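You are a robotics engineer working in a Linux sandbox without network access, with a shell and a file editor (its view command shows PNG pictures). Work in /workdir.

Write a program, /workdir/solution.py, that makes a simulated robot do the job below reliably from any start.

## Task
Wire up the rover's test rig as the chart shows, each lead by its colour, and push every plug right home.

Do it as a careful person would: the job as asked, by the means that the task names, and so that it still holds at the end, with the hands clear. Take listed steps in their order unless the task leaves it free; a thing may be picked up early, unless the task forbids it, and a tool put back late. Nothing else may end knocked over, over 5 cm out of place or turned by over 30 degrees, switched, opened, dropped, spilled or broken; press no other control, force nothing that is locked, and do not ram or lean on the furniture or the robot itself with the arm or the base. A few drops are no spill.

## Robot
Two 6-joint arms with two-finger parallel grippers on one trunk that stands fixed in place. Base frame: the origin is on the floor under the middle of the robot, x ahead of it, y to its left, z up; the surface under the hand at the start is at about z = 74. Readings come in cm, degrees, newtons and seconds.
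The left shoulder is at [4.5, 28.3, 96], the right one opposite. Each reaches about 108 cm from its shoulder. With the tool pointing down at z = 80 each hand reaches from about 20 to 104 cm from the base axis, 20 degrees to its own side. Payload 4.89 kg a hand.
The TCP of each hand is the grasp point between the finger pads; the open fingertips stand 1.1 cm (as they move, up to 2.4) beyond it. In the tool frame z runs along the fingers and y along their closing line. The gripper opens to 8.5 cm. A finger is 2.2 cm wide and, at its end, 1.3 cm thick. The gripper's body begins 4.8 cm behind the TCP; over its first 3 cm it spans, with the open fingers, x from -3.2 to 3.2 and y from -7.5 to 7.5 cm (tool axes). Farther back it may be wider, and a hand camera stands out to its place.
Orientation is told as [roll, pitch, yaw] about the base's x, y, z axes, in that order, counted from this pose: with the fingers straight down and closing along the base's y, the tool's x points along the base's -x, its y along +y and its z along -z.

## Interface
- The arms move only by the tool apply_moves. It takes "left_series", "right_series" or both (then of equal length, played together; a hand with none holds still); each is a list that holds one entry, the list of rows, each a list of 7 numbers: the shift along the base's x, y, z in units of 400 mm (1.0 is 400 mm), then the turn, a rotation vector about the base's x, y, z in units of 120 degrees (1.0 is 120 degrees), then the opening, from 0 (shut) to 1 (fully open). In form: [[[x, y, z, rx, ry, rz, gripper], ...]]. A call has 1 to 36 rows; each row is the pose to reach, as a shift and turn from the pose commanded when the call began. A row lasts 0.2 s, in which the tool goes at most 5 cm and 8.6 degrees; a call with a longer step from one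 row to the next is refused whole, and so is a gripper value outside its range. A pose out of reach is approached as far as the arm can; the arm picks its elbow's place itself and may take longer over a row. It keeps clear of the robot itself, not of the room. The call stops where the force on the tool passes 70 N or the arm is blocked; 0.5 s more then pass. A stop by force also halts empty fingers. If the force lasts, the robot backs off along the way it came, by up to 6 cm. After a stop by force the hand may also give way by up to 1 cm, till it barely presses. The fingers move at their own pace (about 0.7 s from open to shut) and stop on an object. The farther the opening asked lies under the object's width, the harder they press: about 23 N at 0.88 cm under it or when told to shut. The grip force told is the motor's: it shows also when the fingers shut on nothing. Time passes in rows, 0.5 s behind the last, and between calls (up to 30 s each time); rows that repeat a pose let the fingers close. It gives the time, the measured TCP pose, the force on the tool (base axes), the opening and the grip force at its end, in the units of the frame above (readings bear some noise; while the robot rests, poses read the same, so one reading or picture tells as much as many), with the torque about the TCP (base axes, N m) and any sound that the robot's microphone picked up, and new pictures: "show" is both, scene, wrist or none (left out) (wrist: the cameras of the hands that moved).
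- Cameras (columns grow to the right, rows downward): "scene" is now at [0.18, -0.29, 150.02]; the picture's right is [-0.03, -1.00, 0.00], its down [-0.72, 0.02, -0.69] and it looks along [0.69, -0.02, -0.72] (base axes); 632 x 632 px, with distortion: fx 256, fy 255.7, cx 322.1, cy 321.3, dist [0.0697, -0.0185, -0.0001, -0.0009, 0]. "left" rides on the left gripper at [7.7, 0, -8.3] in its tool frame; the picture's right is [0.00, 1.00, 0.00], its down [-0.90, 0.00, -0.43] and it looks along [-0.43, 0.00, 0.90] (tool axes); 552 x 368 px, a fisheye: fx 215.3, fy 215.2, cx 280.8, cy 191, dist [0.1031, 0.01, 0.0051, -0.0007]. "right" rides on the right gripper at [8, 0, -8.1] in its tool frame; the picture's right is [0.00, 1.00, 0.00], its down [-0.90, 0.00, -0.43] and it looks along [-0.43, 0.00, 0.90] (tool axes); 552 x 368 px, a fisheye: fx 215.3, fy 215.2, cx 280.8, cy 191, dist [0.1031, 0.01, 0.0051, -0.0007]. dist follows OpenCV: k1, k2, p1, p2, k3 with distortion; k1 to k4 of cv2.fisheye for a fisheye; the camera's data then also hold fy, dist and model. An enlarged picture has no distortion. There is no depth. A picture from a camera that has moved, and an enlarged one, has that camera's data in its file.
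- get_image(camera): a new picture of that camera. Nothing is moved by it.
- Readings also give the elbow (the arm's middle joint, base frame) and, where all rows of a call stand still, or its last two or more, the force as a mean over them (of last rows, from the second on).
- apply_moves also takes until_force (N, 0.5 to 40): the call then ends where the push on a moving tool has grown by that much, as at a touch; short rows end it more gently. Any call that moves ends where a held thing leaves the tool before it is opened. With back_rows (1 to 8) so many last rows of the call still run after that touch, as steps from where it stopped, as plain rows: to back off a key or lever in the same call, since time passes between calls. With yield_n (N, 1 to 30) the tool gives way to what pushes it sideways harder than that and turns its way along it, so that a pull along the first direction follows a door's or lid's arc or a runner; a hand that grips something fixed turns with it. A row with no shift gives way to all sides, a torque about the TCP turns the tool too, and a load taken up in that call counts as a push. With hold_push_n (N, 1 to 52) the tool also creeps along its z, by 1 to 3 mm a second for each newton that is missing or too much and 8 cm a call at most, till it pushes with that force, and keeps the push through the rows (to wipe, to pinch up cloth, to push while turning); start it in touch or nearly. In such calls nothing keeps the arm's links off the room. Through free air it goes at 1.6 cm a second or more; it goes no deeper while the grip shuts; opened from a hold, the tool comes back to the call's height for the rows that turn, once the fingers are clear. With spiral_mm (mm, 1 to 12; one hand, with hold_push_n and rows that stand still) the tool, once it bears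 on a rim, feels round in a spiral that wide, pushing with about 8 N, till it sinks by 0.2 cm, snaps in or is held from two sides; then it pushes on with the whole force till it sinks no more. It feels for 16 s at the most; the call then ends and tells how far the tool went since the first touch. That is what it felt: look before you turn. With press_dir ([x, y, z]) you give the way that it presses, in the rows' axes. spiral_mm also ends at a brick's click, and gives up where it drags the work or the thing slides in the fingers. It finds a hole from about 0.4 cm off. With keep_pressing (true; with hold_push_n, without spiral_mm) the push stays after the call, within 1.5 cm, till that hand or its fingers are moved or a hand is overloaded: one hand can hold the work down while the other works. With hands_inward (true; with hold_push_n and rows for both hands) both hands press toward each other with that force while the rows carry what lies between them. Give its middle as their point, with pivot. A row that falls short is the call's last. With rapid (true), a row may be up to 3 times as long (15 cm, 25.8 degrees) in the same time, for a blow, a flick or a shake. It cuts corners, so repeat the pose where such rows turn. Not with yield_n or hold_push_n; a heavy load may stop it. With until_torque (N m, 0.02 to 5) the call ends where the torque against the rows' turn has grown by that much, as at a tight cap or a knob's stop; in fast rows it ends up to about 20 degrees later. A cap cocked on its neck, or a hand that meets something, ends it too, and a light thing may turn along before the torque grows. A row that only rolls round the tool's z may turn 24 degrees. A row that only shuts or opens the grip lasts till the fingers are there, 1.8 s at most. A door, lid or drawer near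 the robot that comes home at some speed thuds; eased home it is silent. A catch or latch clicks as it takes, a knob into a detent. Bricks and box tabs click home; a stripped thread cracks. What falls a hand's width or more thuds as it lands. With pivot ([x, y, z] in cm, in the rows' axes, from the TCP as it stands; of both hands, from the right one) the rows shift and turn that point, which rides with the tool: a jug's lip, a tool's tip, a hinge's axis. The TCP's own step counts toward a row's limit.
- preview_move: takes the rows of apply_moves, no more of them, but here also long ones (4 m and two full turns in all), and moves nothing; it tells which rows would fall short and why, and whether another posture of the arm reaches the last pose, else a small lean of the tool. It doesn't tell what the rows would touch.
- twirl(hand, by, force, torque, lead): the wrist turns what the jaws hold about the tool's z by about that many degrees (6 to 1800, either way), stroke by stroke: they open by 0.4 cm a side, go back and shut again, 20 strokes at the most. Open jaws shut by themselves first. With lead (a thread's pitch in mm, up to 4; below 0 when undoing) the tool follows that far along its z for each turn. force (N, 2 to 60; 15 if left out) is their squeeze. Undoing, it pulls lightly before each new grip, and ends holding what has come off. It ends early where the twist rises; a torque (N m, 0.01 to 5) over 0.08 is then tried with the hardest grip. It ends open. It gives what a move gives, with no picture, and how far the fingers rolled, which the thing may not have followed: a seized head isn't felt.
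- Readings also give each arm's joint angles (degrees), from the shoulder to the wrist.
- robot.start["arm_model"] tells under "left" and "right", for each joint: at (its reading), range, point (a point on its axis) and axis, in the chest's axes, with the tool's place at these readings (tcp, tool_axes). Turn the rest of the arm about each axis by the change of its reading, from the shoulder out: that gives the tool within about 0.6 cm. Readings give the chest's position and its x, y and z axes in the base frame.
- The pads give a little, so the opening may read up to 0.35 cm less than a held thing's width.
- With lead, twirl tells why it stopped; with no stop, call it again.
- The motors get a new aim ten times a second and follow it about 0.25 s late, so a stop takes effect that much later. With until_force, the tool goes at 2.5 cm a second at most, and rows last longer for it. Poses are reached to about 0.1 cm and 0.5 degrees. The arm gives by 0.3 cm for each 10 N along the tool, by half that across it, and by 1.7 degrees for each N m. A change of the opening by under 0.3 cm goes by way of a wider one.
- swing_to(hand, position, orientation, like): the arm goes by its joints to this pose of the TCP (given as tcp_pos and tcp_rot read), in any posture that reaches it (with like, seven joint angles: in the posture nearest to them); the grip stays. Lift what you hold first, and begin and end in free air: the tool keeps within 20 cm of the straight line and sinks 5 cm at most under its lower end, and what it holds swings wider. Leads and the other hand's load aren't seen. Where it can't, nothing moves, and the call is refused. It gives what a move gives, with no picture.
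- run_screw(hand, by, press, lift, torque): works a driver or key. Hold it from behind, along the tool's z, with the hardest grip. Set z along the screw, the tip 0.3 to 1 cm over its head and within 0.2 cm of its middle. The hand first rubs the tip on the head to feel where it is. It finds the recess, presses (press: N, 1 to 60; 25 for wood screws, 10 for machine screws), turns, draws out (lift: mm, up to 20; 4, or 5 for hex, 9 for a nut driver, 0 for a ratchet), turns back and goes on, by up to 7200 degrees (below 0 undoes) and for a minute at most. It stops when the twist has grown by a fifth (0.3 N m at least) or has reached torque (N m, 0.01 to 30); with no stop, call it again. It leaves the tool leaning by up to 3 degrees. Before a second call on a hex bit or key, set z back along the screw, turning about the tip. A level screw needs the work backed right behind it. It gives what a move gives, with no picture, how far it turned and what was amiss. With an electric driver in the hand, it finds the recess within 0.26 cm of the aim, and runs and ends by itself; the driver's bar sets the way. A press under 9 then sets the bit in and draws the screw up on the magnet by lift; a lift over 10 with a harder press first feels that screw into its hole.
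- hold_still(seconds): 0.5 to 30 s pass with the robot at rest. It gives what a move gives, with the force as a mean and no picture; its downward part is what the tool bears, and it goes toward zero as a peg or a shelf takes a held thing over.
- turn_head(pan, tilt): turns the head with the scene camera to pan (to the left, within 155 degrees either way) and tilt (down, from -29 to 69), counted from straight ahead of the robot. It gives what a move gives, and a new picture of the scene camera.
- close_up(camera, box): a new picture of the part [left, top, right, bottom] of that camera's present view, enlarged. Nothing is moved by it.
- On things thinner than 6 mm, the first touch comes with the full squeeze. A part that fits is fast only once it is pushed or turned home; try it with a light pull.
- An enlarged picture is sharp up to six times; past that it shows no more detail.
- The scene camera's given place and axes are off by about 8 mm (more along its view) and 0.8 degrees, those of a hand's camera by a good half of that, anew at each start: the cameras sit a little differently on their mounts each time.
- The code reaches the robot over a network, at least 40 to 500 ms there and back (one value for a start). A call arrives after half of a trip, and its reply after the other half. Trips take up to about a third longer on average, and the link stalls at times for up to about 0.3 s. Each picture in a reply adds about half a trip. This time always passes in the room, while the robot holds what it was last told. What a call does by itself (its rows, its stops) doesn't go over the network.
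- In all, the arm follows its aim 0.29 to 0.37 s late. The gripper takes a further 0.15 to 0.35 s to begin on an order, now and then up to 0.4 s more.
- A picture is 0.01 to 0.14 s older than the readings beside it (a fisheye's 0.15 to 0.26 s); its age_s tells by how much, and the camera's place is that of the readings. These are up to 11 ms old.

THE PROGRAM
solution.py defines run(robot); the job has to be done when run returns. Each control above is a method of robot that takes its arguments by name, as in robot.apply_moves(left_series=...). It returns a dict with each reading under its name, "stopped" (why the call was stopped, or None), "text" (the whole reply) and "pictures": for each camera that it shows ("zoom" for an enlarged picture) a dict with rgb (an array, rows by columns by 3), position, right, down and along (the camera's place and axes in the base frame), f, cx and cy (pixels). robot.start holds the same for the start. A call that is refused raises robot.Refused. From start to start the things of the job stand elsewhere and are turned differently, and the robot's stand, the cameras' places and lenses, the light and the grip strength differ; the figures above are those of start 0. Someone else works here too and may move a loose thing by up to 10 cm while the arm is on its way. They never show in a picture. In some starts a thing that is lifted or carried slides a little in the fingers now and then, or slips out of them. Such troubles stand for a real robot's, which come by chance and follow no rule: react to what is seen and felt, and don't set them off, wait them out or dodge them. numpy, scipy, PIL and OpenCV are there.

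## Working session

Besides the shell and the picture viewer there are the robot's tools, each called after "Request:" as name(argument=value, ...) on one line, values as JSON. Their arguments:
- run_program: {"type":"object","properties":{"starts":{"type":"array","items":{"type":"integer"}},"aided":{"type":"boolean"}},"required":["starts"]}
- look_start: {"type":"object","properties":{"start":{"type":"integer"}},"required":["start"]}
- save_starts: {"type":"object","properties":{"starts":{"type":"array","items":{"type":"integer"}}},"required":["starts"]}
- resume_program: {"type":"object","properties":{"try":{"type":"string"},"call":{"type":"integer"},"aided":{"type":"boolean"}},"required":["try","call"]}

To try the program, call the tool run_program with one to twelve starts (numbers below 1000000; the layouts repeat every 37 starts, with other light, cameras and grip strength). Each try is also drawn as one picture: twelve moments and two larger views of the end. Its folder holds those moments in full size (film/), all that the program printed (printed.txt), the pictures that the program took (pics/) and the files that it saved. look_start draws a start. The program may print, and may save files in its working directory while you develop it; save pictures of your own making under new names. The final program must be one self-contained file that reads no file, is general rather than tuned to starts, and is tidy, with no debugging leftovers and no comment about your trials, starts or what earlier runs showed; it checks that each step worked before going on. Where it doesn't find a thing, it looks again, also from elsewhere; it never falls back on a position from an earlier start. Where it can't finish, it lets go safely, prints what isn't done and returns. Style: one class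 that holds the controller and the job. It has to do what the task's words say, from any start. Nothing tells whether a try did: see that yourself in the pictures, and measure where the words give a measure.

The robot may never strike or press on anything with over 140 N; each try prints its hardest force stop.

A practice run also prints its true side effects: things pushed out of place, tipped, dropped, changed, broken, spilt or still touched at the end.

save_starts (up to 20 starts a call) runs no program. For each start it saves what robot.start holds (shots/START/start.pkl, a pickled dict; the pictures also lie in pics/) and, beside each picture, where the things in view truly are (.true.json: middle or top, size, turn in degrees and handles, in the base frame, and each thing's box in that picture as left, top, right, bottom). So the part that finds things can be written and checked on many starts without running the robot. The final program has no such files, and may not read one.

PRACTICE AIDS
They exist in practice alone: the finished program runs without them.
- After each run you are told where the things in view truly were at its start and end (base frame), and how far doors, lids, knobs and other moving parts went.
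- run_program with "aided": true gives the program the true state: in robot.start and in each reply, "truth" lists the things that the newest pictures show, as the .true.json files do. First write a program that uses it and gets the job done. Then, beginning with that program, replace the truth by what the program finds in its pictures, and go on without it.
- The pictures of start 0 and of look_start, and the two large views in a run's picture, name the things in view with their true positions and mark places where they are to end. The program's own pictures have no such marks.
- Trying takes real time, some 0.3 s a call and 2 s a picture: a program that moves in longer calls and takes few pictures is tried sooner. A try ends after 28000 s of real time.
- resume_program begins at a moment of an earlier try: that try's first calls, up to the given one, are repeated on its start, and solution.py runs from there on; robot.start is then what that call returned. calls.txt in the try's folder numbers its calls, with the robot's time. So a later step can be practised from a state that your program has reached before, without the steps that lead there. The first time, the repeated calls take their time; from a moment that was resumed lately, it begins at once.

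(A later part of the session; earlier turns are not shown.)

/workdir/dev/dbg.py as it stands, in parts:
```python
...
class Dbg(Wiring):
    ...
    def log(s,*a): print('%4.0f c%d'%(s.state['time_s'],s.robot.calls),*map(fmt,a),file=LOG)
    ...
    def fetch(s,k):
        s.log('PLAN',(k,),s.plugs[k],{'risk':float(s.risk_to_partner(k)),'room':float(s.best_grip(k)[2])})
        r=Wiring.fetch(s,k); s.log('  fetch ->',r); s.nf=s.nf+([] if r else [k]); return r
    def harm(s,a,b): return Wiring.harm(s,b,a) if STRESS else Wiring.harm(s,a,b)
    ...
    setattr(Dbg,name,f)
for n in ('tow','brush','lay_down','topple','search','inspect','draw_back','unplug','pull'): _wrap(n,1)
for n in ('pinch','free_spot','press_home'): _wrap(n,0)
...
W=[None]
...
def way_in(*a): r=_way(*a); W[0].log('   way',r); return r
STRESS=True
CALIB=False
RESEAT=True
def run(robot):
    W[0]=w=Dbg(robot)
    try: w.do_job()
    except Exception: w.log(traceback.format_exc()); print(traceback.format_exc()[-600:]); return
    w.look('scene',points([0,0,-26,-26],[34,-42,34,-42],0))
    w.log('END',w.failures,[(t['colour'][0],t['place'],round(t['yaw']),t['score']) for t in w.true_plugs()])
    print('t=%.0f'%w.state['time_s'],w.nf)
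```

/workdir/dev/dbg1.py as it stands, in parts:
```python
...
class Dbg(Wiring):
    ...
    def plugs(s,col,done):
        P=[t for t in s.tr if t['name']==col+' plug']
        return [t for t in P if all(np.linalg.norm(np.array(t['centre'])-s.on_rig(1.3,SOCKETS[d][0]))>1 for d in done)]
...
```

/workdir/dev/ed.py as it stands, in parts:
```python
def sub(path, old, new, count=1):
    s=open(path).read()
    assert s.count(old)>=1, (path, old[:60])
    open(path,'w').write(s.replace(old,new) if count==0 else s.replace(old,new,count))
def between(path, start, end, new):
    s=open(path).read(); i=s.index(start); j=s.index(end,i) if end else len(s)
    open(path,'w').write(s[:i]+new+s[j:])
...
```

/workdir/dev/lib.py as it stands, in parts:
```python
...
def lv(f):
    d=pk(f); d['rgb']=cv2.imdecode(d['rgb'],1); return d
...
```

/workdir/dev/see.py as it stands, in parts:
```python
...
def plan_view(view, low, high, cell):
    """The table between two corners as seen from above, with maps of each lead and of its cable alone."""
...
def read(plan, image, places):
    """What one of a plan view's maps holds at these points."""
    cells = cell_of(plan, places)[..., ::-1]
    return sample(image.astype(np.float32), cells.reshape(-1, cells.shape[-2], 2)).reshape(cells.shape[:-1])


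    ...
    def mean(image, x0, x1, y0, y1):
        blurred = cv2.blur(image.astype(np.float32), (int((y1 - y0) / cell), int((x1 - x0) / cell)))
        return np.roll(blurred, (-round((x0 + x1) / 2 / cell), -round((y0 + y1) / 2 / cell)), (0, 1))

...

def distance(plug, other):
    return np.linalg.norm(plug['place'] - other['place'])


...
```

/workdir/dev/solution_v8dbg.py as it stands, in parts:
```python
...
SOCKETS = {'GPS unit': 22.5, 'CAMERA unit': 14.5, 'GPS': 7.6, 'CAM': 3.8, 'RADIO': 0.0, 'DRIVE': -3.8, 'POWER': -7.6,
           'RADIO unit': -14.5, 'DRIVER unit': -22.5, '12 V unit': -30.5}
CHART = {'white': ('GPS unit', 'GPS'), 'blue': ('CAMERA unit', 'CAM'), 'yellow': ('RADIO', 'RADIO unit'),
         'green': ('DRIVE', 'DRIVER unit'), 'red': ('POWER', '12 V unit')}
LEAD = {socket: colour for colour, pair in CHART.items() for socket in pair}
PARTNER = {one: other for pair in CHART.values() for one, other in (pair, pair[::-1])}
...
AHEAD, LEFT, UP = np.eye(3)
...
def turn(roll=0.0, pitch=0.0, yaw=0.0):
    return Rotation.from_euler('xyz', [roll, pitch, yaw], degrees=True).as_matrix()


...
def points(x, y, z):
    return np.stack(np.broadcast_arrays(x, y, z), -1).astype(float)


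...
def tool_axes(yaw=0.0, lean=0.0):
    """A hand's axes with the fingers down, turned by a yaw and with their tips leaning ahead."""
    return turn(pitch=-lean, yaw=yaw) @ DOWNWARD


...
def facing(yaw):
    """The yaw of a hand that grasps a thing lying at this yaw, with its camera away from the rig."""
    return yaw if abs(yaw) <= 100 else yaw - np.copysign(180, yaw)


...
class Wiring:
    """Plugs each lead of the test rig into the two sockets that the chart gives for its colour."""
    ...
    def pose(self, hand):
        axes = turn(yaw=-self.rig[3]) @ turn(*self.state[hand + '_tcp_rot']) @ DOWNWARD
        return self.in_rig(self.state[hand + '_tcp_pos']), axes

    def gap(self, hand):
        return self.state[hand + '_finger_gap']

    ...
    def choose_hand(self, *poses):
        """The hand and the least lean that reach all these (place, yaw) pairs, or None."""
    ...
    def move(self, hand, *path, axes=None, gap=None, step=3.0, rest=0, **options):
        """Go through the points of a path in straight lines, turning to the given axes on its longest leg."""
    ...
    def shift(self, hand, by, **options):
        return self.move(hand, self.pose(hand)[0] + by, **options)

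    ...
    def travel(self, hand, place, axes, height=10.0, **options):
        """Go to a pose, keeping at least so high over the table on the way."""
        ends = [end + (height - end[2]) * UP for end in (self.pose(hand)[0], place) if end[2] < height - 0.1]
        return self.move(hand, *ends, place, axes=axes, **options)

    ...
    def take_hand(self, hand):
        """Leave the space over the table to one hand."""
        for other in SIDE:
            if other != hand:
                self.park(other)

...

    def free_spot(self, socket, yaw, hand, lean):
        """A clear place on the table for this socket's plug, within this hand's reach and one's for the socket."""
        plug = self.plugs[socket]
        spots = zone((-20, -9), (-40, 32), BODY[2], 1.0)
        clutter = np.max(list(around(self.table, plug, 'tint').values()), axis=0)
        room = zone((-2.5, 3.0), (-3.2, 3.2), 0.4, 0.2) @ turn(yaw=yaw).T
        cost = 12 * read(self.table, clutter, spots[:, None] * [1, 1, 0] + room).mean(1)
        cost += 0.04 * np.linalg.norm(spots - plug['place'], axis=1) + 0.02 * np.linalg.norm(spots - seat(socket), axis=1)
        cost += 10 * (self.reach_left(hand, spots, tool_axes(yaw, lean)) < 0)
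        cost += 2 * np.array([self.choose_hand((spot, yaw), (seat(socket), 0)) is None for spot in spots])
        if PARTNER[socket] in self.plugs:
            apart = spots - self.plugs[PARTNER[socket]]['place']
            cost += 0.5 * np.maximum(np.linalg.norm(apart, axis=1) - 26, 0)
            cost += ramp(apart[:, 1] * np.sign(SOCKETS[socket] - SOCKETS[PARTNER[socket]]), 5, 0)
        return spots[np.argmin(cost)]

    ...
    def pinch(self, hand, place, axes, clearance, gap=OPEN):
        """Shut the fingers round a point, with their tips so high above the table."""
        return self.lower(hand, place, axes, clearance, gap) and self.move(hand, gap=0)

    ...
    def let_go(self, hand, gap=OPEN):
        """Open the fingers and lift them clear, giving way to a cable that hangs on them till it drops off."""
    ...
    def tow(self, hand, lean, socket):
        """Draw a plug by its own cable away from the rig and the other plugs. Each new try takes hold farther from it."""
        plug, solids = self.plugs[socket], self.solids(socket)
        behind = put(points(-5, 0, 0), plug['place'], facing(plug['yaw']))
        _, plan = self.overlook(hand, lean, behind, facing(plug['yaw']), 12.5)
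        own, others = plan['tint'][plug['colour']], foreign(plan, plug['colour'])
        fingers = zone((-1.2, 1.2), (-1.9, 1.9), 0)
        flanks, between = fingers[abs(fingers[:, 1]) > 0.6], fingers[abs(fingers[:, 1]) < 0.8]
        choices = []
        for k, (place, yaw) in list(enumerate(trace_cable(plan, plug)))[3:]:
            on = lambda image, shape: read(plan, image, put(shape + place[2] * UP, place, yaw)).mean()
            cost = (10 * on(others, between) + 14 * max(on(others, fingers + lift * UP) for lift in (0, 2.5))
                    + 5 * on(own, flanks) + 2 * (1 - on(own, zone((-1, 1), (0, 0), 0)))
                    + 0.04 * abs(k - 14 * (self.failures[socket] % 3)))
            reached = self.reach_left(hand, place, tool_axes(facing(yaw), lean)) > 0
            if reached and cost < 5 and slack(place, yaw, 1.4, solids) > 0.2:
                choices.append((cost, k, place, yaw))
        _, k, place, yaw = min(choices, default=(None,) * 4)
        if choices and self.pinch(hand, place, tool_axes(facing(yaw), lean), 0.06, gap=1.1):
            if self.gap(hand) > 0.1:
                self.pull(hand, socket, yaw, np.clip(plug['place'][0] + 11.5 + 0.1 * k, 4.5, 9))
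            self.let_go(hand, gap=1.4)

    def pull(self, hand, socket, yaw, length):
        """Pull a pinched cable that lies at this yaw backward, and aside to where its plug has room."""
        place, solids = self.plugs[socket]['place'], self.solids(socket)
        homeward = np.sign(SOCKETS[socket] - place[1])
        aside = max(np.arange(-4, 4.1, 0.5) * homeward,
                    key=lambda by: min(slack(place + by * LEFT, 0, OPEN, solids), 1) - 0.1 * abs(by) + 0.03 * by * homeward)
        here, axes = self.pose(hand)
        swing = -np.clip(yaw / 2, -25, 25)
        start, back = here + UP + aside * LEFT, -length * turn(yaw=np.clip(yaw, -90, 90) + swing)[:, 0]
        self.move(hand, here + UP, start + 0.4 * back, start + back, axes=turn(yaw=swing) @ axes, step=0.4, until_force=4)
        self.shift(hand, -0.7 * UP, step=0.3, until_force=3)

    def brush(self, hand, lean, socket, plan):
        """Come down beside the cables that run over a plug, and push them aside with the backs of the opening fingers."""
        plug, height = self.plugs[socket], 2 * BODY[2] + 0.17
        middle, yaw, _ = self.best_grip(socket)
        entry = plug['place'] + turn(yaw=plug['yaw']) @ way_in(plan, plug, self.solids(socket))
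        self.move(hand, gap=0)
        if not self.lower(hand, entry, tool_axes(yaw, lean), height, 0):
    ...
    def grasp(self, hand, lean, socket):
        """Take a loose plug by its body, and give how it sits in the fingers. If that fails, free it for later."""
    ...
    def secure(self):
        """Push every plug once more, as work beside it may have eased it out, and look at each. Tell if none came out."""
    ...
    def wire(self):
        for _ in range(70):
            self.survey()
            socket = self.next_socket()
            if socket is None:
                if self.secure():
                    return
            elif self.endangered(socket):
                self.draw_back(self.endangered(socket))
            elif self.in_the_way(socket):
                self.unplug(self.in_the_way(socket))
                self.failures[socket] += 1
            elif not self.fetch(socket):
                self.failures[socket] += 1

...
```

```bash
cd /workdir/dev && for f in head see job dbg; do cp $f.py ${f}_v8.py; done && cat ed.py && cat mk.sh && python3 - <<'E'
exec(open('ed.py').read())
sub(J,'''            if self.gap(hand) > 0.1:
                self.pull(hand, socket, yaw, np.clip(plug['place'][0] + 11.5 + 0.1 * k, 4.5, 9))
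            self.let_go(hand, gap=1.4)
''','''            if self.gap(hand) > 0.1:
                self.pull(hand, socket, yaw, np.clip(plug['place'][0] + 11.5 + 0.1 * k, 4.5, 9))
            self.drop_cable(hand)

    def drop_cable(self, hand):
        """Let go of a pinched cable, opening wide just over the lying plugs, as a bent cable jams in a narrow gap."""
        self.shift(hand, (3.9 - self.pose(hand)[0][2]) * UP, gap=1.4, step=0.4, until_force=3)
        self.let_go(hand, gap=5)

    def reel_in(self, socket):
        """Draw a lead's end that has gone over the table's near edge back towards its socket."""
        self.drawn[socket] += 1
        place, yaw = outgoing_strand(self.table, LEAD[socket])
        hand, lean = self.choose_hand((place, yaw)) or (None, 0)
        if hand:
            self.take_hand(hand)
            self.travel(hand, place + 9 * UP, tool_axes(yaw, lean), gap=1.4, step=4.5, rest=2)
            if self.pinch(hand, place, tool_axes(yaw, lean), 0.06, gap=1.4):
                goal = points(-9, (place[1] + SOCKETS[socket]) / 2, 6)
                self.move(hand, self.pose(hand)[0] + 3.5 * UP, goal, step=0.4, until_force=8)
                self.drop_cable(hand)
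''')
sub(J,'''        self.move(hand, here + UP, start + 0.4 * back, start + back, axes=turn(yaw=swing) @ axes, step=0.4, until_force=4)
        self.shift(hand, -0.7 * UP, step=0.3, until_force=3)
''','''        self.move(hand, here + UP, start + 0.4 * back, start + back, axes=turn(yaw=swing) @ axes, step=0.4, until_force=4)
''')
sub(J,'''    def free_spot(self''','''    def strayed(self):
        """An empty socket whose plug is not to be seen, while its cable runs off the table's near side, or None."""
        unseen = [socket for socket in SOCKETS if socket not in self.seated and not self.plugs.get(socket, {}).get('score')]
        return next((socket for socket in unseen if self.drawn[socket] < 6 and outgoing_strand(self.table, LEAD[socket])), None)

    def free_spot(self''')
sub(J,'''            if socket is None:
                if self.secure():''','''            if self.strayed():
                self.reel_in(self.strayed())
            elif socket is None:
                if self.secure():''')
sub('see.py','''def distance(plug''','''def outgoing_strand(plan, colour):
    """Place and yaw of a lead's cable where it runs off the near side of a plan view, if one strand alone does so."""
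    band = (plan['cable'][colour] > 0.3) & (abs(plan['grid'][..., 0] + 26) < 1.5)
    _, labels, sizes, _ = cv2.connectedComponentsWithStats(band.astype(np.uint8))
    strands = 1 + np.flatnonzero(sizes[1:, cv2.CC_STAT_HEIGHT] * plan['cell'] > 2.5)
    if len(strands) != 1:
        return None
    x, y, _ = plan['grid'][labels == strands[0]].T
    return points(x.mean(), y.mean(), 0.2), np.degrees(np.arctan(np.polyfit(x, y, 1)[0]))


def distance(plug''')
sub('dbg.py',"""        r=Wiring.fetch(s,k);""","""        if THROW and PARTNER[k] in s.seated and k not in s.thrown and len(s.thrown)<2:
            s.thrown+=(k,); hand,lean=s.choose_hand((s.plugs[k]['place'],facing(s.plugs[k]['yaw'])))
            if s.grasp(hand,lean,k):
                y=SOCKETS[PARTNER[k]]+6*np.sign(SOCKETS[k]-SOCKETS[PARTNER[k]])
                s.travel(hand,points(-41,y,8),tool_axes(95*np.sign(SOCKETS[k]-SOCKETS[PARTNER[k]]),0),height=8,step=.5,until_force=5); s.let_go(hand,6)
            s.log('THROWN'); return False
        r=Wiring.fetch(s,k);""")
sub('dbg.py',"    done=()","    done=(); thrown=()")
sub('dbg.py',"'unplug','pull')","'unplug','pull','reel_in')")
sub('dbg.py',"STRESS=True\nCALIB=False\nRESEAT=True","STRESS=False\nCALIB=False\nRESEAT=False\nTHROW=True")
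E
./mk.sh && python3 - <<'E'
exec(open('/workdir/dev/tl.py').read())
import glob
for f in ['/workdir/runs/021_start91/%s_survey.pkl'%n for n in ('052','055','061')]+sorted(glob.glob('/workdir/runs/019_*/001_survey.pkl')):
    v=lv(f); P=plan_view(v,(-33,-48),(0,40),.125)
    print(f[14:],v['rig'],{c:outgoing_strand(P,c) for c in CHART if outgoing_strand(P,c)})
E
```

```text
def sub(path, old, new, count=1):
    s=open(path).read()
    assert s.count(old)>=1, (path, old[:60])
    open(path,'w').write(s.replace(old,new) if count==0 else s.replace(old,new,count))
def between(path, start, end, new):
    s=open(path).read(); i=s.index(start); j=s.index(end,i) if end else len(s)
    open(path,'w').write(s[:i]+new+s[j:])
J='job.py'
#!/bin/bash
cd /workdir/dev
cat head.py see.py job.py > clean.py
if [ "$1" = clean ]; then cp clean.py ../solution.py; else cat clean.py dbg.py > ../solution.py; fi
python3 -m pyflakes clean.py 2>/dev/null; python3 -c "import ast;ast.parse(open('../solution.py').read())"; awk 'length>125{print FILENAME": "FNR}' clean.py
clean.py: 749
021_start91/052_survey.pkl [79.45  6.52 73.96  0.25] {}
021_start91/055_survey.pkl [79.45  6.52 73.96  0.25] {'yellow': (array([-26.  ,  -4.25,   0.2 ]), np.float64(29.656758597324202))}
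021_start91/061_survey.pkl [79.45  6.52 73.96  0.25] {'yellow': (array([-25.97,  -3.8 ,   0.2 ]), np.float64(30.475734918898883))}
019_start0/001_survey.pkl [84.47  1.53 74.    0.01] {}
019_start1/001_survey.pkl [79.48  1.55 73.95  0.18] {'white': (array([-26.27,   8.43,   0.2 ]), np.float64(-10.615426676752248))}
019_start10/001_survey.pkl [89.47 -8.52 73.97  0.08] {}
019_start11/001_survey.pkl [84.42 11.61 73.95  0.32] {}
019_start15/001_survey.pkl [79.41 -8.41 73.92  0.01] {'yellow': (array([-26.29, -14.45,   0.2 ]), np.float64(2.5975428236754823))}
019_start19/001_survey.pkl [79.5  -3.56 73.99 -0.18] {'blue': (array([-26.25,  20.46,   0.2 ]), np.float64(-1.6487835866610865))}
019_start2/001_survey.pkl [79.45  1.49 73.94  0.12] {'white': (array([-26.44,  11.84,   0.2 ]), np.float64(-11.118305782090868))}
019_start5/001_survey.pkl [79.43 11.55 73.95  0.13] {'green': (array([-26.32,   6.31,   0.2 ]), np.float64(57.24850250740075))}
019_start78/001_survey.pkl [79.5   6.5  73.96 -0.1 ] {}
019_start81/001_survey.pkl [89.42 11.55 73.96  0.21] {}
019_start82/001_survey.pkl [79.5  11.44 73.97  0.09] {'blue': (array([-26.34,  24.07,   0.2 ]), np.float64(-0.6615555064092453))}
019_start90/001_survey.pkl [84.45 -3.42 73.99  0.15] {}
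```

```bash
cd /workdir/dev && python3 - <<'E'
exec(open('ed.py').read())
between('see.py','def outgoing_strand','def distance(plug','''def outgoing_strand(plan, colour):
    """Place and yaw of a lead's cable where it runs off the near side of a plan view, if one strand alone does so."""
    rows = plan['cable'][colour][np.int32((np.array([-24, -26, -28.5]) - plan['low'][0]) / plan['cell'])] > 0.3
    if (np.diff(rows[:2]).sum(1) != 2).any() or not rows[2].any():
        return None
    inner, outer = (plan['grid'][0, row, 1].mean() for row in rows[:2])
    return points(-25, (inner + outer) / 2, 0.2), np.degrees(np.arctan2(inner - outer, 2))


''')
between(J,"        unseen = [socket for socket in SOCKETS","    def free_spot","""        for socket in SOCKETS:
            unseen = socket not in self.seated and not self.plugs.get(socket, {}).get('score')
            if unseen and self.drawn[socket] < 6 and outgoing_strand(self.table, LEAD[socket]):
                return socket
        return None

""")
E
./mk.sh && python3 - <<'E'
exec(open('/workdir/dev/tl.py').read())
import glob
for f in ['/workdir/runs/021_start91/%s_survey.pkl'%n for n in ('052','055','061')]+sorted(glob.glob('/workdir/runs/019_*/001_survey.pkl')):
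    v=lv(f); P=plan_view(v,(-33,-48),(0,40),.125)
    print(f[14:],v['rig'],{c:outgoing_strand(P,c) for c in CHART if outgoing_strand(P,c)})
E
grep -n "score" job.py | cut -c1-150
```

```text
021_start91/052_survey.pkl [79.45  6.52 73.96  0.25] {}
021_start91/055_survey.pkl [79.45  6.52 73.96  0.25] {'yellow': (array([-25.  ,  -3.66,   0.2 ]), np.float64(30.699722550814414))}
021_start91/061_survey.pkl [79.45  6.52 73.96  0.25] {'yellow': (array([-25.  ,  -3.25,   0.2 ]), np.float64(32.005383208083494))}
019_start0/001_survey.pkl [84.47  1.53 74.    0.01] {}
019_start1/001_survey.pkl [79.48  1.55 73.95  0.18] {}
019_start10/001_survey.pkl [89.47 -8.52 73.97  0.08] {}
019_start11/001_survey.pkl [84.42 11.61 73.95  0.32] {}
019_start15/001_survey.pkl [79.41 -8.41 73.92  0.01] {}
019_start19/001_survey.pkl [79.5  -3.56 73.99 -0.18] {}
019_start2/001_survey.pkl [79.45  1.49 73.94  0.12] {}
019_start5/001_survey.pkl [79.43 11.55 73.95  0.13] {}
019_start78/001_survey.pkl [79.5   6.5  73.96 -0.1 ] {}
019_start81/001_survey.pkl [89.42 11.55 73.96  0.21] {}
019_start82/001_survey.pkl [79.5  11.44 73.97  0.09] {}
019_start90/001_survey.pkl [84.45 -3.42 73.99  0.15] {}
200:        last_seen = [dict(self.plugs[socket], score=0) for socket in self.loose() if self.plugs[socket]['place'][2] < 1]
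204:            if sum(plug['score'] > 0.6 for plug in found) > len(self.empty(colour)):
208:                found.sort(key=lambda plug: -plug['score'])
306:            unseen = socket not in self.seated and not self.plugs.get(socket, {}).get('score')
```

```bash
cd /workdir/dev && python3 - <<'E'
exec(open('ed.py').read())
sub('dbg.py',"    W[0]=w=Dbg(robot)\n","    global STRESS,THROW\n    if MIX: STRESS=int(robot.start['left_tcp_pos'][0]*100)%2==0; THROW=not STRESS\n    print('stress',STRESS,'throw',THROW)\n    W[0]=w=Dbg(robot)\n")
sub('dbg.py',"THROW=True","THROW=False\nMIX=True")
E
./mk.sh
```

```text
(no output)
```

Request:
run_program(starts=[91,128,87,111,112,113,114,115,117,119,120,123], aided=true)

```text
start 91: the program ran to its end; ended at 2301 s after 921 calls; force stops 0; side effects: none; picture: runs/023_start91/film.png
truly, at the start (base frame, cm): white lead middle [59.7, 13.1, 74.3]; white plug middle [71.1, 18.9, 74.6], turned -76.0 degrees; white plug middle [72.5, 13.5, 74.6], turned -76.0 degrees; blue lead middle [62.7, 33.1, 74.3]; blue plug middle [75.3, 34.7, 74.6], turned -96.0 degrees; blue plug middle [74.8, 29.1, 74.6], turned -96.0 degrees; yellow lead middle [56.1, -8.5, 74.4]; yellow plug middle [68.7, -5.6, 74.6], turned -87.0 degrees; yellow plug middle [68.7, -11.0, 74.7], turned -92.0 degrees; green lead middle [62.1, 0.0, 74.3]; green plug middle [72.5, 7.7, 74.6], turned -66.0 degrees; green plug middle [74.8, 2.6, 74.6], turned -66.0 degrees; red lead middle [60.8, -15.5, 74.4]; red plug middle [73.3, -15.5, 74.6], turned -100.0 degrees; red plug middle [72.5, -21.1, 74.6], turned -101.0 degrees
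truly, at the end (base frame, cm): white lead middle [69.0, 20.6, 75.5]; white plug middle [77.9, 29.0, 76.8], turned -90.0 degrees; white plug middle [58.1, 24.2, 74.6], turned -159.0 degrees; blue lead middle [65.7, 15.5, 75.5]; blue plug middle [77.9, 21.0, 76.8], turned -90.0 degrees; blue plug middle [77.9, 10.3, 76.8], turned -90.0 degrees; yellow lead middle [66.2, -2.4, 75.3]; yellow plug middle [78.1, 6.5, 76.8], turned -90.0 degrees; yellow plug middle [78.1, -7.9, 76.9], turned -91.0 degrees; green lead middle [73.9, -12.7, 78.7]; green plug middle [69.7, -1.7, 74.8], turned -99.0 degrees; green plug middle [78.1, -16.0, 76.7], turned -90.0 degrees; red lead middle [66.8, -12.5, 75.5]; red plug middle [77.9, -1.1, 76.9], turned -89.0 degrees; red plug middle [78.0, -24.0, 76.8], turned -90.0 degrees
stress False throw True
Not done: white lead in GPS, green lead in DRIVE
t=2301 ['DRIVE', 'DRIVE', 'DRIVE', 'DRIVE', 'DRIVE', 'DRIVE', 'DRIVE', 'DRIVE', 'DRIVE', 'DRIVE', 'DRIVE', 'GPS', 'GPS', 'GPS', 'GPS', 'GPS', 'GPS', 'GPS', 'GPS', 'GPS', 'GPS', 'GPS', 'RADIO unit', 'RADIO unit', 'RADIO unit', 'RADIO unit', 'POWER']

start 128: the program ran to its end; ended at 1613 s after 748 calls; force stops 0; side effects: none; picture: runs/023_start128/film.png
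truly, at the start (base frame, cm): white lead middle [59.7, 13.1, 74.3]; white plug middle [71.1, 18.9, 74.6], turned -76.0 degrees; white plug middle [72.5, 13.5, 74.6], turned -76.0 degrees; blue lead middle [62.7, 33.1, 74.3]; blue plug middle [75.3, 34.7, 74.6], turned -96.0 degrees; blue plug middle [74.8, 29.1, 74.6], turned -96.0 degrees; yellow lead middle [56.1, -8.5, 74.4]; yellow plug middle [68.7, -5.6, 74.6], turned -87.0 degrees; yellow plug middle [68.7, -11.0, 74.7], turned -92.0 degrees; green lead middle [62.1, 0.0, 74.3]; green plug middle [72.5, 7.7, 74.6], turned -66.0 degrees; green plug middle [74.8, 2.6, 74.6], turned -66.0 degrees; red lead middle [60.8, -15.5, 74.4]; red plug middle [73.3, -15.5, 74.6], turned -100.0 degrees; red plug middle [72.5, -21.1, 74.6], turned -101.0 degrees
truly, at the end (base frame, cm): white lead middle [66.1, 20.5, 75.3]; white plug middle [77.9, 29.0, 76.8], turned -90.0 degrees; white plug middle [77.9, 14.1, 76.8], turned -90.0 degrees; blue lead middle [65.8, 16.9, 75.2]; blue plug middle [77.9, 21.0, 76.8], turned -90.0 degrees; blue plug middle [77.9, 10.3, 76.8], turned -90.0 degrees; yellow lead middle [66.5, -3.0, 75.2]; yellow plug middle [78.1, 6.5, 76.8], turned -90.0 degrees; yellow plug middle [78.1, -8.0, 76.8], turned -90.0 degrees; green lead middle [66.5, -5.4, 75.5]; green plug middle [78.1, 2.7, 76.8], turned -90.0 degrees; green plug middle [78.1, -16.0, 76.8], turned -90.0 degrees; red lead middle [67.3, -12.7, 75.4]; red plug middle [78.0, -1.1, 76.8], turned -90.0 degrees; red plug middle [78.0, -24.0, 76.8], turned -90.0 degrees
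stress True throw False
All ten plugs are home.
t=1613 ['RADIO', 'RADIO', 'RADIO', 'RADIO unit', 'RADIO', 'RADIO', 'RADIO', 'RADIO', 'RADIO', 'GPS', 'GPS', 'GPS', 'GPS', 'DRIVE', 'DRIVE']

start 87: the program ran to its end; ended at 2384 s after 943 calls; force stops 0; side effects: none; picture: runs/023_start87/film.png
truly, at the start (base frame, cm): white lead middle [62.9, 10.7, 74.3]; white plug middle [75.6, 13.4, 74.6], turned -97.0 degrees; white plug middle [74.9, 7.8, 74.6], turned -97.0 degrees; blue lead middle [53.9, 10.2, 74.2]; blue plug middle [65.7, 15.0, 74.6], turned -80.0 degrees; blue plug middle [66.6, 9.5, 74.6], turned -80.0 degrees; yellow lead middle [66.9, -15.9, 74.4]; yellow plug middle [77.8, -10.0, 74.6], turned -75.0 degrees; yellow plug middle [79.9, -14.0, 74.6], turned -74.0 degrees; green lead middle [64.7, -0.8, 74.3]; green plug middle [77.6, 0.9, 74.6], turned -95.0 degrees; green plug middle [77.1, -4.7, 74.6], turned -95.0 degrees; red lead middle [66.3, -21.5, 74.3]; red plug middle [79.1, -21.6, 74.6], turned -102.0 degrees; red plug middle [77.8, -27.0, 74.6], turned -103.0 degrees
truly, at the end (base frame, cm): white lead middle [76.9, 13.3, 75.6]; white plug middle [82.9, 24.0, 76.8], turned -90.0 degrees; white plug middle [66.9, 11.2, 74.6], turned -156.0 degrees; blue lead middle [70.7, 10.5, 75.3]; blue plug middle [82.9, 16.0, 76.8], turned -90.0 degrees; blue plug middle [82.9, 5.3, 76.8], turned -90.0 degrees; yellow lead middle [71.5, -7.7, 75.3]; yellow plug middle [83.1, 1.5, 76.8], turned -90.0 degrees; yellow plug middle [83.1, -13.0, 76.8], turned -90.0 degrees; green lead middle [73.1, -14.1, 75.8]; green plug middle [83.1, -2.3, 76.8], turned 90.0 degrees; green plug middle [83.1, -21.0, 76.8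], turned -90.0 degrees; red lead middle [71.9, -17.3, 75.4]; red plug middle [83.0, -6.1, 76.8], turned -90.0 degrees; red plug middle [83.0, -29.0, 76.8], turned -90.0 degrees
stress False throw True
Not done: white lead in GPS
t=2384 ['DRIVE', 'DRIVE', 'DRIVE', 'DRIVE', 'DRIVE', 'GPS', 'GPS', 'GPS', 'GPS', 'GPS', 'GPS', 'GPS', 'GPS', 'GPS', 'GPS', 'GPS', 'RADIO', 'RADIO', 'RADIO', 'RADIO', 'RADIO unit', 'RADIO unit', 'RADIO unit', 'RADIO unit']

start 111: the program ran to its end; ended at 1643 s after 795 calls; force stops 0; side effects: none; picture: runs/023_start111/film.png
truly, at the start (base frame, cm): white lead middle [64.0, 4.8, 74.3]; white plug middle [75.2, 10.8, 74.6], turned -75.0 degrees; white plug middle [76.7, 5.4, 74.6], turned -75.0 degrees; blue lead middle [58.8, 17.6, 74.3]; blue plug middle [70.7, 22.2, 74.6], turned -82.0 degrees; blue plug middle [71.5, 16.6, 74.6], turned -82.0 degrees; yellow lead middle [62.9, -18.2, 74.3]; yellow plug middle [74.4, -12.3, 74.6], turned -76.0 degrees; yellow plug middle [75.8, -17.8, 74.6], turned -76.0 degrees; green lead middle [63.9, -5.0, 74.3]; green plug middle [75.9, -0.1, 74.6], turned -81.0 degrees; green plug middle [76.9, -5.7, 74.6], turned -81.0 degrees; red lead middle [64.9, -31.2, 74.3]; red plug middle [75.4, -24.0, 74.6], turned -68.0 degrees; red plug middle [77.5, -29.2, 74.6], turned -68.0 degrees
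truly, at the end (base frame, cm): white lead middle [83.9, 15.7, 78.8]; white plug middle [82.9, 24.0, 76.8], turned -90.0 degrees; white plug middle [79.0, 5.9, 75.4], turned 60.0 degrees; blue lead middle [70.7, 10.3, 75.3]; blue plug middle [82.9, 16.0, 76.8], turned -90.0 degrees; blue plug middle [82.9, 5.3, 76.8], turned -90.0 degrees; yellow lead middle [71.0, -5.8, 75.1]; yellow plug middle [83.1, 1.5, 76.8], turned -90.0 degrees; yellow plug middle [83.1, -13.0, 76.8], turned -90.0 degrees; green lead middle [77.6, -8.0, 75.6]; green plug middle [65.0, -6.9, 74.7], turned -52.0 degrees; green plug middle [83.1, -21.0, 76.8], turned -90.0 degrees; red lead middle [71.8, -17.6, 75.4]; red plug middle [83.0, -6.1, 76.8], turned -90.0 degrees; red plug middle [83.0, -29.0, 76.8], turned -90.0 degrees
stress False throw True
Not done: white lead in GPS, green lead in DRIVE
t=1642 ['GPS', 'GPS', 'GPS', 'GPS', 'GPS', 'GPS', 'GPS', 'GPS', 'GPS', 'GPS', 'GPS', 'DRIVE', 'DRIVE', 'DRIVE', 'DRIVE', 'DRIVE', 'DRIVE', 'DRIVE', 'DRIVE', 'DRIVE', 'DRIVE', 'DRIVE']

start 112: the program ran to its end; ended at 913 s after 468 calls; force stops 0; side effects: none; picture: runs/023_start112/film.png
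truly, at the start (base frame, cm): white lead middle [61.3, 9.3, 74.3]; white plug middle [73.9, 11.3, 74.6], turned -93.0 degrees; white plug middle [73.6, 5.7, 74.6], turned -93.0 degrees; blue lead middle [57.8, 27.3, 74.3]; blue plug middle [70.5, 28.7, 74.6], turned -97.0 degrees; blue plug middle [69.9, 23.1, 74.6], turned -97.0 degrees; yellow lead middle [55.4, -13.8, 74.3]; yellow plug middle [68.2, -12.5, 74.6], turned -97.0 degrees; yellow plug middle [67.5, -18.1, 74.6], turned -97.0 degrees; green lead middle [58.6, -1.9, 74.3]; green plug middle [71.5, -1.2, 74.6], turned -100.0 degrees; green plug middle [70.6, -6.8, 74.6], turned -100.0 degrees; red lead middle [54.7, -22.2, 74.3]; red plug middle [67.4, -22.4, 74.6], turned -104.0 degrees; red plug middle [66.1, -27.9, 74.6], turned -104.0 degrees
truly, at the end (base frame, cm): white lead middle [66.0, 16.3, 75.4]; white plug middle [77.9, 24.0, 76.8], turned -90.0 degrees; white plug middle [77.9, 9.1, 76.8], turned -90.0 degrees; blue lead middle [65.8, 10.6, 75.1]; blue plug middle [77.9, 16.0, 76.8], turned -90.0 degrees; blue plug middle [77.9, 5.3, 76.8], turned -90.0 degrees; yellow lead middle [67.8, -9.5, 75.3]; yellow plug middle [78.1, 1.5, 76.8], turned -90.0 degrees; yellow plug middle [78.1, -13.0, 76.8], turned -90.0 degrees; green lead middle [66.4, -11.0, 75.4]; green plug middle [78.1, -2.3, 76.8], turned -90.0 degrees; green plug middle [78.1, -21.0, 76.8], turned -90.0 degrees; red lead middle [71.0, -13.8, 75.8]; red plug middle [78.0, -6.1, 76.7], turned -90.0 degrees; red plug middle [78.0, -29.0, 76.8], turned -90.0 degrees
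stress True throw False
All ten plugs are home.
t=912 ['DRIVE']

start 113: the program ran to its end; ended at 244 s after 114 calls; force stops 0; side effects: none; picture: runs/023_start113/film.png
truly, at the start (base frame, cm): white lead middle [60.7, 11.8, 74.3]; white plug middle [73.4, 11.4, 74.6], turned -105.0 degrees; white plug middle [72.0, 5.9, 74.6], turned -105.0 degrees; blue lead middle [56.9, 19.9, 74.3]; blue plug middle [69.1, 23.6, 74.6], turned -86.0 degrees; blue plug middle [69.5, 18.0, 74.6], turned -86.0 degrees; yellow lead middle [59.5, -15.7, 74.3]; yellow plug middle [71.4, -13.6, 74.6], turned -80.0 degrees; yellow plug middle [72.4, -19.1, 74.6], turned -80.0 degrees; green lead middle [57.5, 0.1, 74.3]; green plug middle [70.1, -3.0, 74.6], turned -116.0 degrees; green plug middle [67.6, -8.0, 74.6], turned -116.0 degrees; red lead middle [55.1, -27.9, 74.3]; red plug middle [65.3, -20.1, 74.7], turned -66.0 degrees; red plug middle [67.7, -25.2, 74.6], turned -65.0 degrees
truly, at the end (base frame, cm): white lead middle [60.7, 11.8, 74.3]; white plug middle [73.4, 11.4, 74.6], turned -105.0 degrees; white plug middle [72.0, 5.9, 74.6], turned -105.0 degrees; blue lead middle [56.9, 19.9, 74.3]; blue plug middle [69.1, 23.6, 74.6], turned -86.0 degrees; blue plug middle [69.5, 18.0, 74.6], turned -86.0 degrees; yellow lead middle [59.5, -15.7, 74.3]; yellow plug middle [71.4, -13.6, 74.6], turned -80.0 degrees; yellow plug middle [72.4, -19.1, 74.6], turned -80.0 degrees; green lead middle [57.5, 0.1, 74.3]; green plug middle [70.1, -3.0, 74.6], turned -116.0 degrees; green plug middle [67.6, -8.0, 74.6], turned -116.0 degrees; red lead middle [55.1, -27.9, 74.3]; red plug middle [65.3, -20.1, 74.7], turned -66.0 degrees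; red plug middle [67.7, -25.2, 74.6], turned -65.0 degrees
stress True throw False
The rig was not found.
Not done: white lead in GPS unit, blue lead in CAMERA unit, white lead in GPS, blue lead in CAM, yellow lead in RADIO, green lead in DRIVE, red lead in POWER, yellow lead in RADIO unit, green lead in DRIVER unit, red lead in 12 V unit
t=244 []

start 114: the program ran to its end; ended at 1189 s after 515 calls; force stops 0; side effects: none; picture: runs/023_start114/film.png
truly, at the start (base frame, cm): white lead middle [59.9, 9.5, 74.4]; white plug middle [72.3, 7.0, 74.6], turned -111.0 degrees; white plug middle [70.3, 1.9, 74.6], turned -113.0 degrees; blue lead middle [59.4, 17.3, 74.4]; blue plug middle [72.0, 19.6, 74.6], turned -91.0 degrees; blue plug middle [71.6, 14.2, 74.6], turned -95.0 degrees; yellow lead middle [55.3, -21.8, 74.3]; yellow plug middle [66.5, -15.0, 74.6], turned -75.0 degrees; yellow plug middle [68.0, -20.7, 74.7], turned -71.0 degrees; green lead middle [57.3, -3.2, 74.3]; green plug middle [70.2, -2.9, 74.6], turned -101.0 degrees; green plug middle [69.1, -8.4, 74.6], turned -101.0 degrees; red lead middle [60.5, -26.6, 74.4]; red plug middle [72.2, -31.9, 74.6], turned -121.0 degrees; red plug middle [68.7, -36.3, 74.6], turned -126.0 degrees
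truly, at the end (base frame, cm): white lead middle [66.0, 11.8, 75.3]; white plug middle [77.9, 19.0, 76.8], turned -90.0 degrees; white plug middle [77.9, 4.1, 76.8], turned -90.0 degrees; blue lead middle [65.8, 6.5, 75.3]; blue plug middle [77.9, 11.0, 76.8], turned -90.0 degrees; blue plug middle [77.9, 0.3, 76.8], turned -90.0 degrees; yellow lead middle [66.3, -12.7, 75.2]; yellow plug middle [78.1, -3.5, 76.8], turned -89.0 degrees; yellow plug middle [78.1, -18.0, 76.8], turned -90.0 degrees; green lead middle [66.4, -15.6, 75.5]; green plug middle [78.1, -7.3, 76.8], turned -90.0 degrees; green plug middle [78.1, -26.0, 76.8], turned -90.0 degrees; red lead middle [66.9, -22.8, 75.3]; red plug middle [78.0, -11.1, 76.8], turned -90.0 degrees; red plug middle [78.0, -34.0, 76.8], turned -90.0 degrees
stress True throw False
All ten plugs are home.
t=1189 ['RADIO', 'RADIO unit']

start 115: the program ran to its end; ended at 2364 s after 1039 calls; force stops 0; side effects: none; picture: runs/023_start115/film.png
truly, at the start (base frame, cm): white lead middle [58.2, 8.3, 74.4]; white plug middle [68.2, 15.9, 74.6], turned -69.0 degrees; white plug middle [70.8, 11.0, 74.6], turned -67.0 degrees; blue lead middle [62.2, 27.9, 74.3]; blue plug middle [74.4, 31.9, 74.6], turned -84.0 degrees; blue plug middle [74.9, 26.3, 74.6], turned -84.0 degrees; yellow lead middle [58.0, -14.8, 74.3]; yellow plug middle [69.3, -8.6, 74.6], turned -74.0 degrees; yellow plug middle [70.9, -14.0, 74.6], turned -74.0 degrees; green lead middle [56.7, 3.3, 74.4]; green plug middle [69.6, 3.0, 74.6], turned -102.0 degrees; green plug middle [68.3, -2.5, 74.6], turned -105.0 degrees; red lead middle [62.3, -28.7, 74.3]; red plug middle [73.2, -22.1, 74.6], turned -72.0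 degrees; red plug middle [75.0, -27.4, 74.6], turned -72.0 degrees
truly, at the end (base frame, cm): white lead middle [64.5, 19.5, 75.9]; white plug middle [77.9, 29.0, 76.8], turned -90.0 degrees; white plug middle [69.4, 10.3, 75.1], turned -20.0 degrees; blue lead middle [65.8, 16.7, 75.5]; blue plug middle [77.9, 21.0, 76.8], turned -90.0 degrees; blue plug middle [77.9, 10.3, 76.8], turned -90.0 degrees; yellow lead middle [68.7, 0.6, 75.8]; yellow plug middle [78.1, 6.5, 76.8], turned -90.0 degrees; yellow plug middle [55.1, 3.3, 74.6], turned -123.0 degrees; green lead middle [69.6, -4.2, 75.9]; green plug middle [78.1, -16.0, 76.8], turned -90.0 degrees; green plug middle [78.1, 2.7, 76.8], turned -90.0 degrees; red lead middle [66.9, -12.7, 75.2]; red plug middle [78.0, -1.1, 76.8], turned -90.0 degrees; red plug middle [78.0, -24.0, 76.8], turned -90.0 degrees
stress False throw True
Not done: white lead in GPS, yellow lead in RADIO unit
t=2363 ['GPS', 'GPS', 'GPS', 'GPS', 'GPS', 'GPS', 'GPS', 'GPS', 'GPS', 'RADIO unit', 'RADIO unit', 'RADIO unit', 'RADIO unit', 'RADIO unit', 'RADIO unit', 'RADIO unit', 'RADIO unit', 'RADIO unit', 'RADIO unit', 'RADIO unit', 'DRIVER unit', 'DRIVE', 'GPS', 'GPS', 'GPS', 'GPS', 'GPS', 'GPS', 'GPS', 'GPS', 'GPS', 'GPS', 'GPS', 'GPS']

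start 117: the program ran to its end; ended at 2654 s after 1130 calls; force stops 0; side effects: none; picture: runs/023_start117/film.png
truly, at the start (base frame, cm): white lead middle [56.6, 2.1, 74.3]; white plug middle [69.2, 3.7, 74.6], turned -96.0 degrees; white plug middle [68.6, -1.9, 74.6], turned -96.0 degrees; blue lead middle [55.0, 16.1, 74.3]; blue plug middle [67.7, 14.5, 74.6], turned -110.0 degrees; blue plug middle [65.8, 9.2, 74.6], turned -110.0 degrees; yellow lead middle [54.3, -26.0, 74.3]; yellow plug middle [66.6, -22.1, 74.6], turned -85.0 degrees; yellow plug middle [67.1, -27.6, 74.6], turned -85.0 degrees; green lead middle [56.7, -10.1, 74.3]; green plug middle [69.0, -6.0, 74.6], turned -84.0 degrees; green plug middle [69.6, -11.6, 74.6], turned -84.0 degrees; red lead middle [57.2, -40.1, 74.3]; red plug middle [69.5, -36.9, 74.6], turned -88.0 degrees; red plug middle [69.7, -42.5, 74.6], turned -88.0 degrees
truly, at the end (base frame, cm): white lead middle [62.7, 4.2, 75.4]; white plug middle [72.9, 14.0, 76.8], turned -90.0 degrees; white plug middle [70.1, -3.8, 74.7], turned -45.0 degrees; blue lead middle [60.8, 2.0, 75.8]; blue plug middle [72.9, 6.0, 76.8], turned -90.0 degrees; blue plug middle [72.9, -4.7, 76.8], turned -90.0 degrees; yellow lead middle [61.0, -15.6, 75.4]; yellow plug middle [73.1, -8.5, 76.8], turned -90.0 degrees; yellow plug middle [73.1, -22.9, 76.8], turned -90.0 degrees; green lead middle [68.4, -16.7, 77.0]; green plug middle [63.0, -2.5, 74.8], turned -105.0 degrees; green plug middle [73.2, -31.0, 76.8], turned -90.0 degrees; red lead middle [61.9, -27.9, 75.6]; red plug middle [73.0, -16.1, 76.8], turned -90.0 degrees; red plug middle [73.0, -39.0, 76.8], turned -90.0 degrees
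stress False throw True
Not done: white lead in GPS, green lead in DRIVE
t=2654 ['DRIVE', 'DRIVE', 'DRIVE', 'DRIVE', 'DRIVE', 'DRIVE', 'DRIVE', 'DRIVE', 'DRIVE', 'DRIVE', 'DRIVE', 'GPS', 'GPS', 'GPS', 'GPS', 'GPS', 'GPS', 'GPS', 'GPS', 'GPS', 'GPS', 'GPS']

start 119: the program ran to its end; ended at 3074 s after 1463 calls; force stops 0; side effects: none; picture: runs/023_start119/film.png
truly, at the start (base frame, cm): white lead middle [60.3, 21.9, 74.3]; white plug middle [73.1, 22.1, 74.6], turned -101.0 degrees; white plug middle [72.0, 16.6, 74.6], turned -101.0 degrees; blue lead middle [60.9, 33.6, 74.3]; blue plug middle [73.6, 32.1, 74.6], turned -109.0 degrees; blue plug middle [71.8, 26.8, 74.6], turned -109.0 degrees; yellow lead middle [62.0, 2.3, 74.3]; yellow plug middle [74.5, -1.1, 74.6], turned -118.0 degrees; yellow plug middle [71.9, -6.1, 74.6], turned -118.0 degrees; green lead middle [59.2, 10.7, 74.3]; green plug middle [72.2, 10.3, 74.6], turned -104.0 degrees; green plug middle [70.8, 4.9, 74.6], turned -104.0 degrees; red lead middle [58.3, -15.6, 74.3]; red plug middle [71.1, -16.4, 74.6], turned -106.0 degrees; red plug middle [69.5, -21.8, 74.6], turned -106.0 degrees
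truly, at the end (base frame, cm): white lead middle [62.5, 25.1, 75.0]; white plug middle [69.9, 31.4, 75.0], turned -87.0 degrees; white plug middle [67.7, 36.1, 74.7], turned 4.0 degrees; blue lead middle [71.3, 27.4, 75.1]; blue plug middle [78.0, 26.2, 74.6], turned -156.0 degrees; blue plug middle [77.9, 15.3, 76.8], turned -91.0 degrees; yellow lead middle [66.0, 3.9, 75.3]; yellow plug middle [78.1, 11.5, 76.8], turned -90.0 degrees; yellow plug middle [78.1, -3.0, 76.8], turned -90.0 degrees; green lead middle [67.0, 0.0, 75.7]; green plug middle [52.3, 6.4, 74.6], turned -75.0 degrees; green plug middle [78.1, -11.0, 76.8], turned -90.0 degrees; red lead middle [67.0, -8.2, 75.7]; red plug middle [78.0, 3.9, 76.8], turned -90.0 degrees; red plug middle [78.0, -19.0, 76.8], turned -90.0 degrees; solder reel middle [106.0, 54.5, 75.5], turned -110.0 degrees
stress False throw True
Not done: white lead in GPS unit, blue lead in CAMERA unit, white lead in GPS, green lead in DRIVE
t=3074 ['DRIVE', 'DRIVE', 'DRIVE', 'DRIVE', 'DRIVE', 'DRIVE', 'DRIVE', 'DRIVE', 'DRIVE', 'DRIVE', 'DRIVE', 'GPS', 'GPS', 'GPS', 'GPS', 'GPS', 'GPS', 'GPS', 'GPS', 'GPS', 'GPS', 'GPS', 'CAMERA unit', 'GPS unit', 'GPS unit', 'GPS unit', 'GPS unit', 'GPS unit', 'GPS unit', 'GPS unit', 'GPS unit', 'GPS unit', 'GPS unit', 'GPS unit', 'GPS unit', 'CAMERA unit', 'CAMERA unit', 'CAMERA unit', 'CAMERA unit', 'CAMERA unit', 'CAMERA unit', 'CAMERA unit', 'CAMERA unit', 'CAMERA unit', 'CAMERA unit', 'CAMERA unit', 'CAMERA unit']

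start 120: the program ran to its end; ended at 3021 s after 1211 calls; force stops 0; side effects: none; picture: runs/023_start120/film.png
truly, at the start (base frame, cm): white lead middle [61.4, 18.9, 74.4]; white plug middle [73.9, 15.0, 74.6], turned -118.0 degrees; white plug middle [70.4, 10.4, 74.6], turned -117.0 degrees; blue lead middle [57.4, 23.4, 74.3]; blue plug middle [69.8, 26.8, 74.6], turned -87.0 degrees; blue plug middle [69.9, 21.8, 74.7], turned -85.0 degrees; yellow lead middle [66.7, -8.3, 74.3]; yellow plug middle [79.0, -4.4, 74.6], turned -85.0 degrees; yellow plug middle [79.5, -10.0, 74.6], turned -85.0 degrees; green lead middle [66.0, 4.2, 74.3]; green plug middle [78.2, 9.5, 74.6], turned -89.0 degrees; green plug middle [78.3, 3.9, 74.6], turned -89.0 degrees; red lead middle [57.2, -24.8, 74.3]; red plug middle [69.0, -19.8, 74.6], turned -80.0 degrees; red plug middle [70.0, -25.3, 74.6], turned -80.0 degrees
truly, at the end (base frame, cm): white lead middle [70.6, 19.2, 76.4]; white plug middle [82.9, 29.0, 76.8], turned -90.0 degrees; white plug middle [54.1, 19.0, 75.0], turned 142.0 degrees; blue lead middle [71.9, 18.4, 75.2]; blue plug middle [82.9, 21.0, 76.8], turned -90.0 degrees; blue plug middle [82.9, 10.3, 76.8], turned -90.0 degrees; yellow lead middle [71.0, -0.6, 75.2]; yellow plug middle [83.1, 6.5, 76.8], turned -90.0 degrees; yellow plug middle [83.1, -8.0, 76.8], turned -90.0 degrees; green lead middle [77.9, 13.9, 76.1]; green plug middle [83.1, 2.7, 76.8], turned 90.0 degrees; green plug middle [77.3, 6.6, 75.3], turned -41.0 degrees; red lead middle [71.9, -12.5, 75.4]; red plug middle [83.0, -1.1, 76.8], turned -90.0 degrees; red plug middle [83.0, -24.0, 76.8], turned -90.0 degrees
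stress False throw True
Not done: white lead in GPS, green lead in DRIVER unit
t=3020 ['DRIVE', 'DRIVE', 'GPS', 'GPS', 'GPS', 'GPS', 'GPS', 'GPS', 'GPS', 'GPS', 'GPS', 'GPS', 'GPS', 'RADIO', 'RADIO', 'RADIO', 'DRIVER unit', 'DRIVER unit', 'DRIVER unit', 'DRIVER unit', 'DRIVER unit', 'DRIVER unit', 'DRIVER unit', 'DRIVER unit', 'DRIVER unit', 'DRIVER unit', 'DRIVER unit', 'DRIVER unit', 'DRIVE', 'DRIVE', 'DRIVE', 'DRIVE', 'DRIVE', 'DRIVE', 'DRIVE', 'CAM']

start 123: the program ran to its end; ended at 2515 s after 1048 calls; force stops 0; side effects: none; picture: runs/023_start123/film.png
truly, at the start (base frame, cm): white lead middle [57.0, -2.4, 74.3]; white plug middle [66.4, 6.5, 74.6], turned -59.0 degrees; white plug middle [68.8, 1.4, 74.6], turned -61.0 degrees; blue lead middle [54.5, 19.6, 74.3]; blue plug middle [67.2, 20.1, 74.6], turned -100.0 degrees; blue plug middle [66.2, 14.6, 74.6], turned -100.0 degrees; yellow lead middle [56.8, -23.6, 74.4]; yellow plug middle [67.1, -15.8, 74.6], turned -68.0 degrees; yellow plug middle [69.3, -20.8, 74.6], turned -70.0 degrees; green lead middle [60.1, -9.5, 74.4]; green plug middle [72.0, -4.0, 74.6], turned -73.0 degrees; green plug middle [72.8, -9.5, 74.6], turned -80.0 degrees; red lead middle [56.3, -27.5, 74.5]; red plug middle [69.1, -28.4, 74.6], turned -106.0 degrees; red plug middle [67.3, -33.8, 74.6], turned -102.0 degrees
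truly, at the end (base frame, cm): white lead middle [66.2, 10.3, 77.6]; white plug middle [77.9, 19.0, 76.8], turned -90.0 degrees; white plug middle [54.9, 10.4, 74.6], turned -151.0 degrees; blue lead middle [68.7, 6.0, 78.1]; blue plug middle [77.9, 11.0, 76.8], turned -90.0 degrees; blue plug middle [77.9, 0.3, 76.8], turned -90.0 degrees; yellow lead middle [66.1, -11.6, 75.2]; yellow plug middle [78.1, -3.5, 76.8], turned -90.0 degrees; yellow plug middle [78.1, -18.0, 76.7], turned -90.0 degrees; green lead middle [66.5, -19.2, 75.3]; green plug middle [63.9, -0.8, 74.8], turned -176.0 degrees; green plug middle [78.1, -26.0, 76.8], turned -90.0 degrees; red lead middle [66.8, -22.5, 75.4]; red plug middle [78.0, -11.1, 76.8], turned -90.0 degrees; red plug middle [78.0, -34.0, 76.8], turned -90.0 degrees
stress False throw True
Not done: white lead in GPS, green lead in DRIVE
t=2514 ['DRIVE', 'DRIVE', 'DRIVE', 'DRIVE', 'DRIVE', 'DRIVE', 'DRIVE', 'DRIVE', 'DRIVE', 'DRIVE', 'DRIVE', 'GPS', 'GPS', 'GPS', 'GPS', 'GPS', 'GPS', 'GPS', 'GPS', 'GPS', 'GPS', 'GPS', 'RADIO', 'RADIO', 'RADIO', 'RADIO unit', 'RADIO unit', 'RADIO unit']
```

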